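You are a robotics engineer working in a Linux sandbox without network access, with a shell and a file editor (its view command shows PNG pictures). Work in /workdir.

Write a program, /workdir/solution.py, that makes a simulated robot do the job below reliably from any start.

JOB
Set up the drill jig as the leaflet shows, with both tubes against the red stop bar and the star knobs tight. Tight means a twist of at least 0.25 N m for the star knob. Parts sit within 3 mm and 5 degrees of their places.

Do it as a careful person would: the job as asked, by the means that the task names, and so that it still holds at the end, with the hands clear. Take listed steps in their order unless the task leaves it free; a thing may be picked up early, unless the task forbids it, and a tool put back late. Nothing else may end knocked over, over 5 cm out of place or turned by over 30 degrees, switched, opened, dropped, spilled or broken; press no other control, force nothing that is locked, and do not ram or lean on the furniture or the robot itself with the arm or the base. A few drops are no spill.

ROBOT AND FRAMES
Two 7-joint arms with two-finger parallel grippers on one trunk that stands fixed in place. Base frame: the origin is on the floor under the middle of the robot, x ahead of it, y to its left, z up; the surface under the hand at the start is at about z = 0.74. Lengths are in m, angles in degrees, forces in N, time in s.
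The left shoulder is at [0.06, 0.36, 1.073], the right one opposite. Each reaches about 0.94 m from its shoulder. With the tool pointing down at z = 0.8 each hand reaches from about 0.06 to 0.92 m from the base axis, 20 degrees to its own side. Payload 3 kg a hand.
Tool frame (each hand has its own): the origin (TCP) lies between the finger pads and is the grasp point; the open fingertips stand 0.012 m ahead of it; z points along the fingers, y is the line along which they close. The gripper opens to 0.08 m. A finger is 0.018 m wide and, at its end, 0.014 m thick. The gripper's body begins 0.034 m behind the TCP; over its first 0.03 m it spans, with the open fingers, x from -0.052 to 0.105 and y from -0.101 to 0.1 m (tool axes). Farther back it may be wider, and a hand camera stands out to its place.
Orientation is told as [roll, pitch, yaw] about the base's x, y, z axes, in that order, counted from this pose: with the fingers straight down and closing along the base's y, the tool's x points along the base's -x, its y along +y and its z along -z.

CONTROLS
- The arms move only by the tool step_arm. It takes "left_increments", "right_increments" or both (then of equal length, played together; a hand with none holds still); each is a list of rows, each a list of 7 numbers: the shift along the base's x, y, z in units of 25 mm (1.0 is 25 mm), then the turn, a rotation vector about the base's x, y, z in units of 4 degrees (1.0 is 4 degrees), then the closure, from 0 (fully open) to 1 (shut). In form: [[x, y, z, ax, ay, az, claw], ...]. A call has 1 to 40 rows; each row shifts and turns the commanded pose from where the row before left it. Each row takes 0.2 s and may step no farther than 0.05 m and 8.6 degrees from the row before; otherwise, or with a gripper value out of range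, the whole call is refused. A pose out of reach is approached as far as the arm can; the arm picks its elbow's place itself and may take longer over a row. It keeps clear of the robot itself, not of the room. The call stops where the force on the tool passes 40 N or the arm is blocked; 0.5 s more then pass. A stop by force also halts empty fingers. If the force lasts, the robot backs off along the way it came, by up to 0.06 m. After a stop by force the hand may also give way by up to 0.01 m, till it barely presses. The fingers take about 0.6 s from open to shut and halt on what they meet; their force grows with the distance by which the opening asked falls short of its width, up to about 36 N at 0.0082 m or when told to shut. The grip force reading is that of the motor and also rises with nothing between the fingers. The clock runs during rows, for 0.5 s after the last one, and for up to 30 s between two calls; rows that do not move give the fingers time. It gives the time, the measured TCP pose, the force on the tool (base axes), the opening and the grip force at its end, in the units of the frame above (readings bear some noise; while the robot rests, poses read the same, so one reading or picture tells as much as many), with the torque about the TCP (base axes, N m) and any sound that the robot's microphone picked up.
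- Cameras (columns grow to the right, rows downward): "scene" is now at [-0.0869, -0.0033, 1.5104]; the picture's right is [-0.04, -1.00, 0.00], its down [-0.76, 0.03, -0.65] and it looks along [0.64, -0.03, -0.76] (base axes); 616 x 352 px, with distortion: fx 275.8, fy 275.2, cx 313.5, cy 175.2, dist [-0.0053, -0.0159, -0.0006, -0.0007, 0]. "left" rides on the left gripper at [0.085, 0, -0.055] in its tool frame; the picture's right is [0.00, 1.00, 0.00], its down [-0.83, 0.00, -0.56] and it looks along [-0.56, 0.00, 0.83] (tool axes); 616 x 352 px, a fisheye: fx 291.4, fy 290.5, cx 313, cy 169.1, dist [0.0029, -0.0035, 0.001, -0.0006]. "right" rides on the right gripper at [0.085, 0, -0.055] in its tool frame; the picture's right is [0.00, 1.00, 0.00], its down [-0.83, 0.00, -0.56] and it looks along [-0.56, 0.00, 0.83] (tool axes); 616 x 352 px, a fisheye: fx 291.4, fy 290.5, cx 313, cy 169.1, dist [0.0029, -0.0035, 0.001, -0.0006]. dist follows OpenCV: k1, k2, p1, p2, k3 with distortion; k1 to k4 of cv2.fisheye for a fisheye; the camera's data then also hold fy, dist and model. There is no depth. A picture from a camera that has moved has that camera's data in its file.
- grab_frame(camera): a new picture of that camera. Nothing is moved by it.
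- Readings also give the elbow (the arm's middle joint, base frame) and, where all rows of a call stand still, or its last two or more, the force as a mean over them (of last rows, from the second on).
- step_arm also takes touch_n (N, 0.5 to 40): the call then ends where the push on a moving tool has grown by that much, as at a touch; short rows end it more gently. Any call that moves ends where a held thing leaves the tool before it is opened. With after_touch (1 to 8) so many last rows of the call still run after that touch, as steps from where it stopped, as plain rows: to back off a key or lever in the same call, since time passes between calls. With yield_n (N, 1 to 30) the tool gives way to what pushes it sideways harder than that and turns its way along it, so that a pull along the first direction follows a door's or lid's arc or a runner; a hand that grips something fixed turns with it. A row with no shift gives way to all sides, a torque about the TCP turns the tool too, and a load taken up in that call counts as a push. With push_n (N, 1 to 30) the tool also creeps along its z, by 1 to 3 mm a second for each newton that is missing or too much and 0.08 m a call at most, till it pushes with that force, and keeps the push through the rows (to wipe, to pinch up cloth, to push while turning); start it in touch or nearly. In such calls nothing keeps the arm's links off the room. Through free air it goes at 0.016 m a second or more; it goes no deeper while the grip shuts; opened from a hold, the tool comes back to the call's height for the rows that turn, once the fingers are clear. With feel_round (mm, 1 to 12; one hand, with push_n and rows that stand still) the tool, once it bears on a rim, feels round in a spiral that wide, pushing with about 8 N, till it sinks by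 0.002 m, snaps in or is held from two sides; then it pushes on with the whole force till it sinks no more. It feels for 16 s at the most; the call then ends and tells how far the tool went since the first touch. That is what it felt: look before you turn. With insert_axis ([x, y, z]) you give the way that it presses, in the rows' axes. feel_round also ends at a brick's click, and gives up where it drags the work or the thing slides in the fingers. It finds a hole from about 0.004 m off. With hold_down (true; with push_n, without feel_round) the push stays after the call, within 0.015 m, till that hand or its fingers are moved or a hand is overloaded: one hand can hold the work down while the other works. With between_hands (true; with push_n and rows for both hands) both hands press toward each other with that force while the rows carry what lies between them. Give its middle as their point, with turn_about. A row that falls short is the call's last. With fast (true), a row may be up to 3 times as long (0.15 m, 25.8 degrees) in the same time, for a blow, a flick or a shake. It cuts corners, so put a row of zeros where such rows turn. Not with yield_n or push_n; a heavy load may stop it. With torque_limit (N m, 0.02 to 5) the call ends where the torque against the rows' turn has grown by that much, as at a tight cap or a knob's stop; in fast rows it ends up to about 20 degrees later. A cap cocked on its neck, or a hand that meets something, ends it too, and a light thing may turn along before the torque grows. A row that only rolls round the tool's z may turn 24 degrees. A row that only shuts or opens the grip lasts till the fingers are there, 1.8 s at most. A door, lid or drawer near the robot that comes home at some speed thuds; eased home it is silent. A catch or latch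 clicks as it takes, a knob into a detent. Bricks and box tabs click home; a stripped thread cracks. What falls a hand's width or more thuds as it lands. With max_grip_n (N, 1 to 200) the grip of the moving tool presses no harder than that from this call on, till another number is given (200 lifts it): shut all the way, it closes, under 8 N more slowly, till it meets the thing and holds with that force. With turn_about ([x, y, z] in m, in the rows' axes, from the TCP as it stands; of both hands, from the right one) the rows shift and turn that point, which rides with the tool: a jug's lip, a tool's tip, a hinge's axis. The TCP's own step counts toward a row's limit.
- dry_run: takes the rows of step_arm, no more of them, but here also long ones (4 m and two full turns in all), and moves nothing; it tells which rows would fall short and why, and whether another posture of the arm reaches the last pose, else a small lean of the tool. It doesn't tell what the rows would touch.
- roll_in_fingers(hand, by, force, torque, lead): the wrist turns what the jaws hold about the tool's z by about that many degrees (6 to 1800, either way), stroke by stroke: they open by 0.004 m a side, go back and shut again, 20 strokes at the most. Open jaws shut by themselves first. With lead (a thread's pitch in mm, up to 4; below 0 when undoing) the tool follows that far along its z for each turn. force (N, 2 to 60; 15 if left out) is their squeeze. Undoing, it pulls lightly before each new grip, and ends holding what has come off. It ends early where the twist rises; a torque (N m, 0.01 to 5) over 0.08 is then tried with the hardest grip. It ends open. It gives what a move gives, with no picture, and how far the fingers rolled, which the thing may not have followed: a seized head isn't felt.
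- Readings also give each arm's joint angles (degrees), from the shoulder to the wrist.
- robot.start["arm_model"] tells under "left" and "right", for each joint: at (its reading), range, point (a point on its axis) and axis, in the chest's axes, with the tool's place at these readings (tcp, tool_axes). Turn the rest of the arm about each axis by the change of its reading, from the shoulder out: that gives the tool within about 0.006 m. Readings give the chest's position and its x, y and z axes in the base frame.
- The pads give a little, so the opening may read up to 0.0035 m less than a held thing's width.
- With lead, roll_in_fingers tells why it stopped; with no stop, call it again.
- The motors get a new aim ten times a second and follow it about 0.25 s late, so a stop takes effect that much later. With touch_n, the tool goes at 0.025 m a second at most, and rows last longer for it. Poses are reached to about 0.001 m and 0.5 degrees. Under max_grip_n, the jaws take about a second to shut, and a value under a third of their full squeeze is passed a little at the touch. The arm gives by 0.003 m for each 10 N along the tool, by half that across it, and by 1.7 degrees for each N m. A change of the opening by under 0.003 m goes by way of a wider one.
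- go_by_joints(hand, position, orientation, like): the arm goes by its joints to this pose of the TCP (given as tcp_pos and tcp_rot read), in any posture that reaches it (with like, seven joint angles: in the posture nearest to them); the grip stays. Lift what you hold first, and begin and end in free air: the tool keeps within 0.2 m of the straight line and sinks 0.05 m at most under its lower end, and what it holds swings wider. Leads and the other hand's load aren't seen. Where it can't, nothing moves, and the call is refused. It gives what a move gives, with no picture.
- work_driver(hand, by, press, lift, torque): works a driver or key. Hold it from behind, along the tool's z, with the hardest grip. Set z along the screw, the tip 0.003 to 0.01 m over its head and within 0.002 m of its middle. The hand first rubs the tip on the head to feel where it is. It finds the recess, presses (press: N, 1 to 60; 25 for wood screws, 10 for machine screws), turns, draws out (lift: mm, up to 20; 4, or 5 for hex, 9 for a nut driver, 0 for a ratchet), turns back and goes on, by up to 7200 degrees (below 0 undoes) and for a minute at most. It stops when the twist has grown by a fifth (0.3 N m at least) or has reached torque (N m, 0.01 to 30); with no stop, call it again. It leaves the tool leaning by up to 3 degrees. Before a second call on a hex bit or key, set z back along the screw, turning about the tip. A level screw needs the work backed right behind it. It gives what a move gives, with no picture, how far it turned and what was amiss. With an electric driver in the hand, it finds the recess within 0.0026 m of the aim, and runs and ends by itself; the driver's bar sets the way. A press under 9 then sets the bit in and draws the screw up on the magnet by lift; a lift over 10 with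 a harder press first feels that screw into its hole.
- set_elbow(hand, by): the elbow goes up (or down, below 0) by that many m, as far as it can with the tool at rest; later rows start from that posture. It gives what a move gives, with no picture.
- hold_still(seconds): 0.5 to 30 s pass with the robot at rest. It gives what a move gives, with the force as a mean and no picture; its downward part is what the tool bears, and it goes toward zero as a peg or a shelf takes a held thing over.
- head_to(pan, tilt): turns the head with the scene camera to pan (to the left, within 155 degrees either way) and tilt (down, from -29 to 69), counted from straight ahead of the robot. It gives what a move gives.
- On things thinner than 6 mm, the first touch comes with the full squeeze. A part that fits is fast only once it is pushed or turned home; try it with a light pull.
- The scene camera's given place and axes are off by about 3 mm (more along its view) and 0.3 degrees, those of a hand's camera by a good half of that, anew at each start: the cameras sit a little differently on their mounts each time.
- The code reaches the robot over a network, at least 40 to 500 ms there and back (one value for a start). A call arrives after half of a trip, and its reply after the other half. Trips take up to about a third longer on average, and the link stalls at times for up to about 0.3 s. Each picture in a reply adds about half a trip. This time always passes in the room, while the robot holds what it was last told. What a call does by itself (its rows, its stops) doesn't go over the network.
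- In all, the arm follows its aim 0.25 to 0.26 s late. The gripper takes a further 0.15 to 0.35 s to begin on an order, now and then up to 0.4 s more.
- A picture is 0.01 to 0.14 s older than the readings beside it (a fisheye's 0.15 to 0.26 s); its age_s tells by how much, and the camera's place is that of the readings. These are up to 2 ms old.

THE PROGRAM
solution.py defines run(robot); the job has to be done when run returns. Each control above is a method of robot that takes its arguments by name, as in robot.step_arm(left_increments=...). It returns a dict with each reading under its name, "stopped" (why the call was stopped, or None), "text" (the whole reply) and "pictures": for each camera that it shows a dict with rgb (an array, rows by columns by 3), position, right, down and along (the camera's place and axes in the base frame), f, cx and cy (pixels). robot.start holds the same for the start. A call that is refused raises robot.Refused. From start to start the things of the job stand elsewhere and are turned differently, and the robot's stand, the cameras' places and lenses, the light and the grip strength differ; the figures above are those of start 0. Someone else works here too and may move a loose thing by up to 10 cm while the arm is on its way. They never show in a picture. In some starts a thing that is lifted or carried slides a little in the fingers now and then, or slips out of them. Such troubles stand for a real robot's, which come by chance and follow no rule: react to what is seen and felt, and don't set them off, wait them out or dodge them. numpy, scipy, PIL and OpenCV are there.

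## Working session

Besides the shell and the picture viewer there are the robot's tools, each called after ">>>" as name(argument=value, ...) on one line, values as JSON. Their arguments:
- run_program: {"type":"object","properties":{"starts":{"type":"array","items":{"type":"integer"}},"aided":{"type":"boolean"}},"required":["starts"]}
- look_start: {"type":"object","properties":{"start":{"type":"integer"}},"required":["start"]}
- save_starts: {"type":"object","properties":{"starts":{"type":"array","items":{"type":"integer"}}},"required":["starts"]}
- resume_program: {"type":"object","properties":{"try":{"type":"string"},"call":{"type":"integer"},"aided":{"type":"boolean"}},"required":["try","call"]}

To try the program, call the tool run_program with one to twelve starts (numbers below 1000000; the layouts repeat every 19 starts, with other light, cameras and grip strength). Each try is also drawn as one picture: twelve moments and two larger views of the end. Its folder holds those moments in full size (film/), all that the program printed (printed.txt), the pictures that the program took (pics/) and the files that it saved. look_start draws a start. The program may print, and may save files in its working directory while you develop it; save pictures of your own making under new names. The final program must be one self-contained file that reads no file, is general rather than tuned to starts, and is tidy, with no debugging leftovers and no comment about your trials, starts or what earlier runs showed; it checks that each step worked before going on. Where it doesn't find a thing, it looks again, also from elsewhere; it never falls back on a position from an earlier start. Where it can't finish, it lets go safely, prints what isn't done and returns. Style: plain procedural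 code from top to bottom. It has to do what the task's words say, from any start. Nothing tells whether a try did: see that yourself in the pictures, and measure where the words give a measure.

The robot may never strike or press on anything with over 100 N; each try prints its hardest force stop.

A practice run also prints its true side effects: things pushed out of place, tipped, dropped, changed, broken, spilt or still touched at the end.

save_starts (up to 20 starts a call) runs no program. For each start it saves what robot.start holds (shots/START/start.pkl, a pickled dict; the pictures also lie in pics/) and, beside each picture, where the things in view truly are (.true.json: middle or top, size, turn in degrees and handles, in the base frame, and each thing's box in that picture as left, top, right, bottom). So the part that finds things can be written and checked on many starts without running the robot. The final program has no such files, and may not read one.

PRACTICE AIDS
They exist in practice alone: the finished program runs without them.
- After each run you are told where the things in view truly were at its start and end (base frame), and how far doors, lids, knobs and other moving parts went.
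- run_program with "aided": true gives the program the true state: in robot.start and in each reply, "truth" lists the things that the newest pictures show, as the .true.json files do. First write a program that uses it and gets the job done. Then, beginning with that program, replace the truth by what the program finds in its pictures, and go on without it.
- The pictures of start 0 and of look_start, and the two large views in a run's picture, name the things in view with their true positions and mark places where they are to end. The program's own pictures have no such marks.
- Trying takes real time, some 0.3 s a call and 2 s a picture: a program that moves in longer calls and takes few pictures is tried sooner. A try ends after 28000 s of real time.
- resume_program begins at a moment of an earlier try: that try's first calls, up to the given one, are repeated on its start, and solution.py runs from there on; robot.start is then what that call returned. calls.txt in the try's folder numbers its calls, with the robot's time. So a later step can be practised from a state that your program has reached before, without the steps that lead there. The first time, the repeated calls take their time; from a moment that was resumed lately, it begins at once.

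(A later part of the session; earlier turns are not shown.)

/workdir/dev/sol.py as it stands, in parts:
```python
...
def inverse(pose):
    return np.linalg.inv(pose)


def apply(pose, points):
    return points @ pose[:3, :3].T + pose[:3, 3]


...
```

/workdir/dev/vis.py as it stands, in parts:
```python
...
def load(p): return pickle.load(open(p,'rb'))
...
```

```bash
cd /workdir; for s in 22 37; do echo == $s; grep -n -B4 -A6 -m1 "40 N" runs/016_start$s/printed.txt | cut -c1-330; done; echo == 30; sed -n '/do_step (saddle, 34, -80/,/do_step (saddle, -34, 80/p' runs/016_start30/printed.txt | grep -v "fixedP\|looseP\[.*\]$" | cut -c1-260 | head -60
```

```text
== 22
9-[25 42s] calibrate  -> P[471.4, 49.8, 756.0][-0.0, -0.0, -0.0] cpu0.6
10-[25 42s] calibrate (right)
11-  [42 71s] fit_mount  -> P[469.5, 50.1, 754.2][-0.0, -0.0, 0.1] cpu0.1
12-  [42 71s] feel_plate 
13:    [47 80s] step_arm {'touch_n': 4} P[-46.8, 0.7, 12.4][0.0, 0.1, 0.0] F[0.1, -0.1, 0.0] T[0.06, 0.01, 0.01] op10.8 g0 STOP stopped in row 8 (right hand): the force on the tool passed its limit at 40 N (the readings are from after the stop) {'stops so far': '1, the hardest at 40 N'}
14-  [49 83s] feel_plate  -> 0.7561 cpu0.0
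15-  [49 83s] fit_mount  -> P[469.6, 50.0, 756.1][-0.0, -0.1, 0.1] cpu0.1
16-[49 83s] calibrate  -> P[469.6, 50.0, 756.1][-0.0, -0.1, 0.1] cpu0.6
17-[49 83s] take_stock 
18-[94 138s] take_stock  -> None cpu18.3
19-[94 138s]     plate:fixedP[471.4, 49.8, 756.0][-0.0, -0.0, -0.0]
== 37
9-[25 42s] calibrate  -> P[620.3, 48.7, 756.0][-0.0, -0.0, 0.2] cpu0.6
10-[25 42s] calibrate (right)
11-  [42 71s] fit_mount  -> P[619.4, 50.2, 753.9][-0.0, 0.0, -0.0] cpu0.1
12-  [42 71s] feel_plate 
13:    [47 81s] step_arm {'touch_n': 4} P[-45.6, 1.4, 12.6][0.0, 0.1, -0.3] F[0.4, 0.2, 0.1] T[0.04, 0.02, 0.02] op0.4 g0 STOP stopped in row 7 (right hand): the force on the tool passed its limit at 40 N (the readings are from after the stop) {'stops so far': '1, the hardest at 40 N'}
14-  [49 83s] feel_plate  -> 0.7563 cpu0.0
15-  [49 83s] fit_mount  -> P[619.6, 50.1, 756.3][-0.0, 0.0, -0.0] cpu0.1
16-[49 83s] calibrate  -> P[619.6, 50.1, 756.3][-0.0, 0.0, -0.0] cpu0.6
17-[49 83s] take_stock 
18-[94 136s] take_stock  -> None cpu18.7
19-[94 136s]     plate:fixedP[620.3, 48.7, 756.0][-0.0, -0.0, 0.2]
== 30
[117 220s] do_step (saddle, 34, -80, 0, 90)
  [117 220s] plan  -> (saddle:looseP[604.7, 237.0, 740.2][-0.0, 0.0, 107.0], {left c1.0 w38 P[604.7, 237.0, 757.7][0.0, 0.0, -163.0]}, {left c0.0 w31 P[654.4, -31.3, 773.7][-0.0, -0.0, -0.1]}, True) cpu0.1
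  [117 220s] pick_up 
    [122 228s] refit saddle loose moved [-0.2 -0.  -0. ] [-0.   0.  -0.7] score 0.75 P[604.4, 237.0, 740.2][-0.0, 0.0, 106.2]
    [124 233s] step_arm {'touch_n': 5} P[-16.4, 187.1, 3.1][-0.2, -0.3, -163.4] F[0.4, 0.0, -1.2] T[0.0, 0.0, -0.01] op37.8 g0  
  [128 238s] pick_up  -> P[-0.5, 0.0, 17.5][-180.0, 0.0, -90.0] cpu0.1
  [129 238s] in hand saddle moved [ 0.6  0.2 -0.2] [-0.   1.9  0.1] score 0.10 P[-16.6, 187.9, 1.4][-0.1, 0.1, -163.4] F[-0.5, 0.1, -0.3] T[0.03, -0.03, 0.01] op24.2 g40
  [129 238s]    TRUE in hand [ 0.   0.6 -0. ] tilt 0 yaw 106.0
  [129 238s] carry 
    [131 244s] step_arm {} P[22.5, -26.3, 101.4][-0.1, 0.1, -33.5] F[-0.2, -1.2, 0.3] T[0.07, -0.03, -0.03] op0.0 g31 STOP stopped in row 24 (left hand): the held thing left the tool 
  [131 244s] carry  -> False cpu0.0
  [132 244s] find_again 
    [141 258s] take_stock 
    [278 495s] take_stock  -> None cpu55.8
    [278 495s]     saddle:fittedP[654.7, 128.7, 756.2][-0.0, 0.0, 89.9]
    [278 495s] missing {'saddle': 1}
  [278 495s] find_again  -> None cpu57.8
  [278 495s] plan  -> (saddle:looseP[778.2, 509.2, 740.2][0.0, 0.0, 55.2], {left c0.0 w44 P[778.2, 509.2, 757.7][-0.0, 0.0, -34.8]}, {left c0.0 w31 P[654.4, -31.3, 773.7][-0.0, -0.0, -0.1]}, True) cpu0.1
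  [278 495s] pick_up 
    [284 526s] refit saddle loose moved [-0.8  0.6 -0. ] [-0.  -0.  -0.5] score 0.83 P[777.4, 509.9, 740.2][-0.0, 0.0, 54.7]
    [288 533s] step_arm {'touch_n': 5} P[155.4, 461.2, 0.9][0.1, 0.2, -35.2] F[-0.1, -0.1, -0.1] T[0.0, -0.04, 0.01] op43.7 g0  
  [293 540s] pick_up  -> None cpu0.1
  [293 540s] find_again 
    [302 558s] take_stock 
    [439 795s] take_stock  -> None cpu54.0
    [439 795s]     saddle:fittedP[654.7, 128.7, 756.2][-0.0, 0.0, 89.9]
    [439 795s] missing {'saddle': 1}
  [439 795s] find_again  -> None cpu55.7
  [439 795s] plan  -> (saddle:looseP[558.8, 356.4, 740.2][-0.0, 0.0, 93.5], {left c0.0 w44 P[558.8, 356.4, 757.7][0.0, 0.0, -176.5]}, {left c0.0 w31 P[654.4, -31.3, 773.7][-0.0, -0.0, -0.1]}, True) cpu0.1
  [439 795s] pick_up 
    [445 827s] refit saddle loose moved [-0.7 -0.1  0. ] [ 0.  -0.   0.8] score 0.80 P[558.1, 356.3, 740.2][-0.0, 0.0, 94.3]
    [449 835s] step_arm {'touch_n': 5} P[-61.9, 307.3, 1.3][-0.0, -0.3, -175.5] F[0.2, 0.6, 0.2] T[0.01, -0.02, 0.03] op44.0 g0  
  [452 838s] pick_up  -> P[-0.4, 0.0, 17.5][-180.0, 0.0, -90.0] cpu0.1
  [453 838s] in hand saddle moved [-0.7  0.1 -0.1] [-0.  -1.1  0. ] score 0.15 P[-62.5, 307.2, 1.6][-0.0, 0.2, -175.9] F[-0.6, 0.6, 0.5] T[0.03, -0.04, 0.03] op24.0 g40
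  [453 838s]    TRUE in hand [-0.1  0.1  0.2] tilt 0 yaw 94.0
  [453 838s] carry 
  [455 846s] carry  -> True cpu0.0
  [456 846s] in hand saddle moved [ 0.2 -0.5 -0.1] [ 0.1  0.3 -0.1] score 0.42 P[34.3, -75.9, 47.5][-0.1, -0.1, -0.0] F[0.0, -0.2, -1.9] T[0.02, 0.0, 0.0] op24.0 g41
  [456 846s]    TRUE in hand [0.7 0.1 0.3] tilt 0 yaw -90.0
  [456 846s] press_home 
    [461 853s] step_arm {'touch_n': 6} P[33.3, -79.6, 27.9][-0.1, -0.1, -0.0] F[0.1, 1.4, 0.0] T[0.0, 0.07, -0.05] op24.0 g40 STOP stopped in row 4 (left hand): touch 
    [462 855s] step_arm {'push_n': 15, 'insert_axis': [0, 0, -1]} P[33.2, -79.8, 27.9][0.1, -0.1, -0.0] F[-4.4, 8.5, 14.0] T[0.21, 0.16, 0.01] op24.0 g40  
    [467 861s] step_arm {'touch_n': 6} P[33.9, -78.9, 27.4][-0.1, 0.0, 0.1] F[-1.2, 0.7, -1.1] T[0.03, 0.02, 0.01] op24.0 g40 STOP stopped in row 3 (left hand): touch 
    [468 864s] step_arm {'push_n': 15, 'insert_axis': [0, 0, -1], 'feel_round': 4} P[33.6, -78.2, 17.2][-0.4, -0.1, 0.1] F[0.2, -0.5, -0.4] T[0.03, 0.01, -0.01] op24.0 g40 STOP stopped in row 8 (left hand): it sank and bears again, or is held from two sides {'
  [468 864s] press_home  -> True cpu0.0
  [472 868s] refit saddle fitted moved [0.1 0.5 0. ] [-0.  -0.  -0.3] score 0.63 P[654.6, -30.8, 756.2][0.0, -0.0, -90.4]
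[472 868s] do_step  -> True cpu114.5
[472 868s] do_step (saddle, -34, 80, 0, 90)
```

```bash
cd /workdir && grep -h "TRUE in hand" runs/016_start*/printed.txt | awk '{print}' | python3 -c "
import sys,re
for l in sys.stdin:
    v=[float(x) for x in re.search(r'hand \[(.*?)\]',l).group(1).split()]
    if max(map(abs,v))>3: print(l.strip())
"; grep -H "held thing\|leaves\|slip" runs/016_start*/printed.txt | cut -c1-330; grep -H "find_again  ->\|put_aside  ->" runs/016_start*/printed.txt | cut -c1-100; sed -n '/do_step (strap, 0, 42/,/do_step (star knob, 0, -42/p' runs/016_start25/printed.txt | grep  "do_step (\|step_arm\|refit.*fitted\|plan" | cut -c1-250
```

```text
[204 336s]    TRUE in hand [-0.2  0.  -3.8] tilt 0 yaw 90.0
[232 381s]    TRUE in hand [-0.  -1.5  3.7] tilt 16 yaw -90.0
[238 404s]    TRUE in hand [ 0.1 -1.6  5.1] tilt 33 yaw 90.0
[267 393s]    TRUE in hand [-2.6  1.1  4. ] tilt 15 yaw 126.0
[292 430s]    TRUE in hand [-0.6  2.5  4.2] tilt 1 yaw -90.0
runs/016_start25/printed.txt:    [485 988s] roll_in_fingers {'hand': 'left', 'by': 1800, 'lead': 1.25, 'torque': 0.45, 'force': 20} P[0.0, 43.8, 95.7][-0.2, 0.1, 142.5] F[0.3, 0.8, 0.3] T[0.0, -0.02, 0.03] op55.5 g0 STOP it turns too hard, or the strokes slip, at about 0.39 N m {'fingers rolled': 140.0, 'strokes': 3}
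runs/016_start30/printed.txt:    [131 244s] step_arm {} P[22.5, -26.3, 101.4][-0.1, 0.1, -33.5] F[-0.2, -1.2, 0.3] T[0.07, -0.03, -0.03] op0.0 g31 STOP stopped in row 24 (left hand): the held thing left the tool 
runs/016_start37/printed.txt:    [438 823s] roll_in_fingers {'hand': 'right', 'by': 1800, 'lead': 1.25, 'torque': 0.45, 'force': 20} P[0.6, 41.7, 93.3][0.3, 0.5, 37.6] F[-1.2, 0.4, -0.7] T[-0.01, -0.05, 0.02] op55.9 g0 STOP it turns too hard, or the strokes slip, at about 0.43 N m {'stops so far': '1, the hardest at 40 N', 'fing
runs/016_start22/printed.txt:  [184 277s] find_again  -> None cpu1.6
runs/016_start22/printed.txt:  [197 293s] find_again  -> None cpu1.7
runs/016_start22/printed.txt:  [210 308s] find_again  -> None cpu1.7
runs/016_start22/printed.txt:  [223 323s] find_again  -> None cpu1.7
runs/016_start22/printed.txt:  [236 338s] find_again  -> None cpu1.7
runs/016_start30/printed.txt:  [278 495s] find_again  -> None cpu57.8
runs/016_start30/printed.txt:  [439 795s] find_again  -> None cpu55.7
[286 482s] do_step (strap, 0, 42, 42.7, 90)
  [286 482s] plan  -> (strap:looseP[650.6, 552.1, 740.3][0.0, -0.0, 63.4], {left c0.0 w46 P[650.6, 552.1, 755.3][0.0, 0.0, -26.6]}, {left c0.0 w33 P[670.0, 190.5, 814.0][0.0, -0.0, 0.2]}, True) cpu0.1
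    [298 503s] step_arm {'touch_n': 5} P[-19.3, 403.6, -1.2][-0.1, 0.3, -27.1] F[0.1, 0.8, -0.5] T[0.03, 0.0, 0.0] op45.8 g0  
    [306 518s] step_arm {'touch_n': 6} P[0.8, 43.1, 58.2][-0.2, -0.2, -0.1] F[0.1, -0.2, -2.6] T[-0.02, -0.02, -0.01] op25.9 g27 STOP stopped in row 9 (left hand): touch 
  [310 523s] refit strap fitted moved [ 0.  -0.2  0. ] [-0.  -0.   0.1] score 1.05 P[670.0, 190.4, 799.0][0.0, 0.0, -89.7]
[310 523s] do_step (strap, 0, -42, 42.7, 90)
  [310 523s] plan  -> (strap:looseP[766.0, 397.0, 740.3][-0.0, -0.0, 133.5], {left c0.0 w46 P[766.0, 397.0, 755.3][0.0, -0.0, 43.5]}, {left c0.0 w33 P[670.2, 106.5, 814.0][0.0, -0.0, 0.2]}, True) cpu0.1
    [317 536s] step_arm {'touch_n': 5} P[95.9, 248.8, 0.8][0.2, -0.5, 43.3] F[-0.1, 0.3, 0.2] T[-0.01, -0.03, -0.01] op46.0 g0  
    [330 555s] step_arm {'touch_n': 6} P[-0.0, -41.5, 80.1][0.1, -0.3, -0.1] F[0.7, 1.5, -1.6] T[0.01, 0.03, -0.03] op25.8 g27 STOP stopped in row 4 (left hand): touch 
    [331 557s] step_arm {'push_n': 15, 'insert_axis': [0, 0, -1]} P[-0.1, -41.4, 79.9][0.1, -0.4, -0.1] F[-5.3, 2.5, 13.5] T[0.05, 0.1, -0.02] op25.8 g27  
    [335 562s] step_arm {'touch_n': 6} P[-0.5, -41.3, 80.2][0.1, -0.2, -0.1] F[0.4, -0.1, -2.3] T[0.0, 0.01, 0.01] op25.8 g27 STOP stopped in row 4 (left hand): touch 
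    [336 566s] step_arm {'push_n': 15, 'insert_axis': [0, 0, -1], 'feel_round': 4} P[-0.7, -41.2, 58.0][-0.0, 0.0, -0.1] F[0.4, 0.6, 0.1] T[-0.02, -0.07, 0.03] op25.8 g27 STOP stopped in row 8 (left hand): it sank and bears again, or is held from two
  [340 570s] refit strap fitted moved [ 0.5 -0.2  0. ] [ 0.  -0.   0.1] score 1.04 P[670.7, 106.4, 799.0][0.0, 0.0, -89.8]
[340 570s] do_step (black bush, 34, 42, 47.2, 0)
  [340 570s] plan  -> (black bush:looseP[575.7, 222.3, 740.3][-0.0, -0.0, 0.4], {left c2.3 w38 P[575.7, 222.3, 766.1][0.0, 0.0, -179.6]}, {left c0.0 w25 P[704.0, 190.6, 829.3][-0.0, -0.0, 45.2]}, True) cpu0.1
    [347 587s] step_arm {'touch_n': 5} P[-94.3, 74.2, 9.7][-0.1, -0.2, -179.9] F[-0.9, -0.2, 0.9] T[0.01, -0.01, 0.02] op38.3 g0  
    [359 608s] step_arm {'touch_n': 6} P[34.2, 40.7, 73.2][0.4, 0.0, 45.1] F[0.2, -0.3, -1.2] T[-0.02, -0.02, 0.01] op17.1 g27 STOP stopped in row 5 (left hand): touch 
  [363 612s] refit black bush fitted moved [ 1.  -1.8  0. ] [ 0. -0.  0.] score 0.70 P[705.0, 188.8, 803.5][0.0, -0.0, -44.8]
[363 612s] do_step (black bush, -34, 42, 47.2, 0)
  [363 612s] plan  -> (black bush:looseP[574.5, -36.4, 749.5][-124.3, 90.0, 0.0], {left c3.2 w32 P[563.7, -20.6, 757.4][0.0, 30.0, -55.7]}, {left c2.2 w25 P[507.6, 204.3, 757.4][0.0, 30.0, -30.0]}, False) cpu3.3
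    [371 630s] step_arm {'touch_n': 5} P[-106.3, -170.4, 0.9][-0.0, 30.1, -56.0] F[1.0, 0.4, -0.1] T[0.01, 0.01, -0.01] op32.3 g0  
  [380 645s] step_arm {'touch_n': 4} P[-162.1, 56.3, 0.5][-0.0, 30.1, -30.1] F[0.1, 0.5, 0.3] T[0.0, -0.03, -0.06] op16.9 g28 STOP stopped in row 5 (left hand): touch 
  [384 650s] plan  -> (black bush:looseP[524.1, 194.8, 749.5][90.0, 0.0, -120.0], {left c2.2 w38 P[501.9, 207.6, 757.8][0.0, -15.0, -30.0]}, {left c5.5 w25 P[628.8, 186.2, 829.1][0.0, 75.0, -149.8]}, True) cpu0.7
    [391 664s] step_arm {'touch_n': 5} P[-169.9, 58.0, 2.1][-0.0, -14.9, -29.9] F[-0.8, -0.7, -0.1] T[0.01, 0.02, 0.0] op38.2 g0  
    [400 679s] step_arm {'touch_n': 6} P[-41.2, 37.6, 83.9][0.1, 75.1, -150.0] F[0.5, 0.0, -0.2] T[0.0, -0.03, 0.01] op16.5 g27 STOP stopped in row 3 (left hand): touch 
    [401 681s] step_arm {'push_n': 15, 'insert_axis': [0, 0, -1]} P[-41.1, 37.6, 83.4][0.9, 75.6, -149.0] F[-1.9, 2.6, 16.0] T[0.07, -0.09, 0.03] op16.5 g27  
    [406 687s] step_arm {'touch_n': 6} P[-41.0, 37.6, 83.7][-1.3, 75.2, -151.3] F[-0.4, 1.0, 0.0] T[0.04, -0.01, -0.02] op16.5 g27 STOP stopped in row 3 (left hand): touch 
    [407 693s] step_arm {'push_n': 15, 'insert_axis': [0, 0, -1], 'feel_round': 4} P[-41.5, 41.6, 72.4][-0.3, 76.4, -150.3] F[-0.7, -0.4, 1.5] T[-0.02, -0.01, 0.02] op16.5 g27 STOP stopped in row 8 (left hand): it sank and bears again, or is held fro
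  [411 698s] refit black bush fitted moved [ 3.5  3.8 -0. ] [ 0. -0.  0.] score 0.02 P[639.5, 194.2, 803.5][-0.0, 0.0, 120.2]
[411 698s] do_step (brass bush, 34, -42, 47.2, 0)
  [411 698s] plan  -> (brass bush:looseP[457.7, 56.8, 740.3][0.0, -0.0, -0.4], {left c0.0 w38 P[457.7, 56.8, 766.1][0.0, 0.0, -75.4]}, {left c0.0 w25 P[704.2, 106.6, 829.3][-0.0, -0.0, 45.2]}, True) cpu0.1
    [419 713s] step_arm {'touch_n': 5} P[-213.3, -89.9, 10.9][-0.1, -0.1, -75.4] F[0.5, 0.7, 0.0] T[0.0, -0.01, -0.04] op38.1 g0  
    [428 728s] step_arm {'touch_n': 6} P[34.1, -42.0, 84.3][0.2, -0.3, 45.1] F[-0.3, 0.1, -0.4] T[0.0, -0.01, -0.02] op18.2 g27 STOP stopped in row 3 (left hand): touch 
    [429 730s] step_arm {'push_n': 15, 'insert_axis': [0, 0, -1]} P[36.0, -42.3, 83.0][-0.2, -0.1, 45.2] F[-1.8, 2.4, 14.2] T[-0.07, 0.02, 0.03] op18.2 g27  
    [435 737s] step_arm {'touch_n': 6} P[34.7, -41.6, 83.0][0.2, 0.0, 44.7] F[-0.7, 0.6, 0.4] T[0.02, -0.01, -0.01] op18.2 g27 STOP stopped in row 4 (left hand): touch 
    [436 743s] step_arm {'push_n': 15, 'insert_axis': [0, 0, -1], 'feel_round': 4} P[35.1, -38.2, 70.8][0.4, -0.3, 45.2] F[-1.1, 0.8, 2.1] T[-0.05, 0.07, 0.01] op17.1 g27 STOP stopped in row 8 (left hand): it sank and bears again, or is held from two
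  [440 748s] refit brass bush fitted moved [-0.6  1.2  0. ] [ 0. -0.  0.] score 0.74 P[703.7, 107.9, 803.5][0.0, -0.0, -44.8]
[440 748s] do_step (brass bush, -34, -42, 47.2, 0)
  [440 748s] plan  -> (brass bush:looseP[579.8, 88.5, 740.3][0.0, -0.0, 0.1], {left c1.5 w38 P[578.7, 88.5, 769.1][0.0, -15.0, 0.1]}, {left c1.5 w25 P[637.3, 106.1, 832.3][-0.0, -15.0, 165.2]}, True) cpu0.9
    [447 762s] step_arm {'touch_n': 5} P[-92.8, -59.1, 14.8][0.3, -15.2, -0.1] F[0.6, -0.4, -0.9] T[-0.01, 0.01, 0.0] op38.4 g0  
    [460 784s] step_arm {'touch_n': 6} P[-33.7, -42.0, 76.6][0.4, -15.0, 164.8] F[0.4, -0.7, 0.2] T[0.06, -0.01, 0.05] op17.9 g27 STOP stopped in row 5 (left hand): touch 
  [464 788s] refit brass bush fitted moved [-1.  -1.4 -0. ] [0. 0. 0.] score 0.69 P[635.3, 105.0, 803.5][-0.0, -0.0, 75.2]
[464 788s] do_step (star knob, 0, 42, 58.7, 0)
  [464 788s] plan  -> (star knob:looseP[513.2, 9.0, 740.3][-0.0, -0.0, 15.4], {left c0.0 w54 P[513.2, 9.0, 775.8][-0.0, 0.0, 45.4]}, {left c0.0 w41 P[670.0, 190.5, 850.5][-0.0, -0.0, 75.2]}, True) cpu0.1
    [472 807s] step_arm {'touch_n': 5} P[-157.8, -139.5, 19.7][0.2, 0.0, 45.8] F[-0.3, -0.7, 0.3] T[0.01, -0.03, 0.01] op53.4 g0  
    [482 822s] step_arm {'touch_n': 4} P[-0.4, 41.9, 101.4][0.2, 0.1, 75.1] F[0.0, -0.7, -0.6] T[-0.03, -0.04, 0.0] op35.7 g27 STOP stopped in row 4 (left hand): touch 
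  [489 993s] refit star knob fitted moved [-1.7 -2.   0. ] [-0.  -0.  -9.2] score 0.40 P[668.2, 188.6, 815.0][0.0, -0.0, -24.1]
[489 993s] do_step (star knob, 0, -42, 58.7, 0)
```

```bash
cd /workdir && cat > dev/slips.py <<'EOF'
import sys,glob,pickle,numpy as np
sys.path.insert(0,'/workdir/dev')
from sol import *
for d in sorted(sum([glob.glob(a) for a in sys.argv[1:]],[])):
    H=[pickle.load(open(f,'rb')) for f in sorted(glob.glob(d+'/hand_*.pkl'))]
    line=d.split('/')[-1]+':'
    for a,b in zip(H,H[1:]):
        if a['reach']==2 and b['reach']!=2 and a['truth'] and b['truth']:
            c=[apply(inverse(h['tool']),np.array(h['truth']['centre'])) for h in (a,b)]
            e=(c[1]-c[0])*1000
            line+=f" {a['kind'][:3]}({e[0]:.0f},{e[2]:.0f}|{a['truth']['tilt']}>{b['truth']['tilt']})"
    print(line)
EOF
python3 dev/slips.py 'runs/01[56]_*'; ls runs/016_start30/pics | sed -n 60,80p | tr '\n' ' '; grep -n "left the tool" runs/016_start30/calls.txt
```

```text
015_start7: sad(-0,0|0>0) sad(0,0|0>0) sad(0,-0|0>0) sad(0,-0|0>0) sto(1,0|0>1) tub(3,1|11>11) tub(-0,-0|3>3) str(-0,-0|0>1) str(-0,-1|0>0) bla(-2,-0|1>1) bla(-3,0|0>0) bra(-4,0|1>1) bra(-0,1|0>1) sta(-2,0|0>0) sta(-3,1|0>0)
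015_start9: sad(-0,-0|0>0) sad(-0,-1|0>0) sad(-1,0|0>1) sad(-0,-0|0>1) sto(-0,1|1>0) tub(0,-1|0>15) tub(0,0|1>1) str(-0,0|0>0) str(0,0|0>1) bla(-0,0|0>1)
016_start20: sad(-1,-0|0>1) sad(0,0|0>0) sad(-0,-1|0>0) sad(-0,-0|0>0) sto(1,0|0>0) tub(-0,1|1>16) tub(-0,-0|0>0) str(1,-0|0>0) str(1,-0|0>0) bla(0,0|0>1) bla(1,0|0>0) bra(0,0|0>0) bra(0,1|0>1) sta(0,0|0>0) sta(3,1|0>1)
016_start22: sad(0,1|0>1) sad(0,0|0>0) sad(0,0|0>0)
016_start24: sad(1,-0|0>1) sad(0,-0|0>1) sad(-0,0|0>1) sad(0,1|0>1) sto(-1,0|0>0) tub(0,1|1>2) tub(1,2|32>33) str(0,-1|0>0) str(-0,0|0>1) bla(-1,0|0>1) bla(-0,-0|0>1) bra(0,0|0>0) bra(0,0|0>0) sta(-1,-0|0>0) sta(1,1|0>0)
016_start25: sad(1,0|0>1) sad(1,0|1>1) sad(-0,0|0>0) sad(-0,0|0>0) sto(0,1|0>1) tub(1,0|0>15) tub(-0,0|0>1) str(-1,0|0>0) str(1,-0|0>0) bla(-0,0|0>1) bla(0,-0|90>90) bla(-0,0|90>0) bra(-0,1|0>0) bra(0,0|1>1) sta(0,0|0>0) sta(-0,0|0>1)
016_start29: sad(-1,-0|0>0) sad(-0,1|0>0) sad(0,0|0>1) sad(-0,-0|0>0) sto(1,0|1>1) tub(-0,0|0>0) tub(-0,1|1>1) str(-1,0|0>0) str(-1,-1|0>1) bla(-2,1|0>1) bla(0,0|0>0) bra(-1,0|0>1) bra(-2,-0|0>0) sta(-2,1|0>0) sta(-3,0|0>0)
016_start30: sad(-0,-0|0>1) sad(0,0|0>0) sad(1,-0|0>0)
016_start33: sad(1,-0|0>0) sad(-0,0|0>0) sad(-0,-0|0>0) sad(-0,0|0>1) sto(0,1|0>1) tub(1,-1|15>16) tub(1,1|1>1) str(1,0|0>1) str(-1,-0|0>0) bla(-0,1|0>0) bla(-0,1|0>0) bra(0,1|0>1) bra(-0,1|90>2) sta(-0,0|0>0) sta(3,0|0>1)
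016_start37: sad(1,0|0>0) sad(0,0|0>0) sad(0,-0|0>1) sad(-0,1|0>0) sto(0,1|0>0) tub(0,-0|0>1) tub(-0,0|0>0) str(0,1|0>1) str(1,0|0>1) bla(1,-0|1>0) bla(4,0|1>0) bra(-0,0|0>1) bra(-1,-0|0>1) sta(2,-1|0>0) sta(3,0|0>1)
157_left.png 161_left.json 161_left.png 166_left.json 166_left.png 171_left.json 171_left.png 176_left.json 176_left.png 179_left.json 179_left.png 183_left.json 183_left.png 187_left.json 187_left.png 192_left.json 192_left.png 195_left.json 195_left.png 201_right.json 201_right.png 
```

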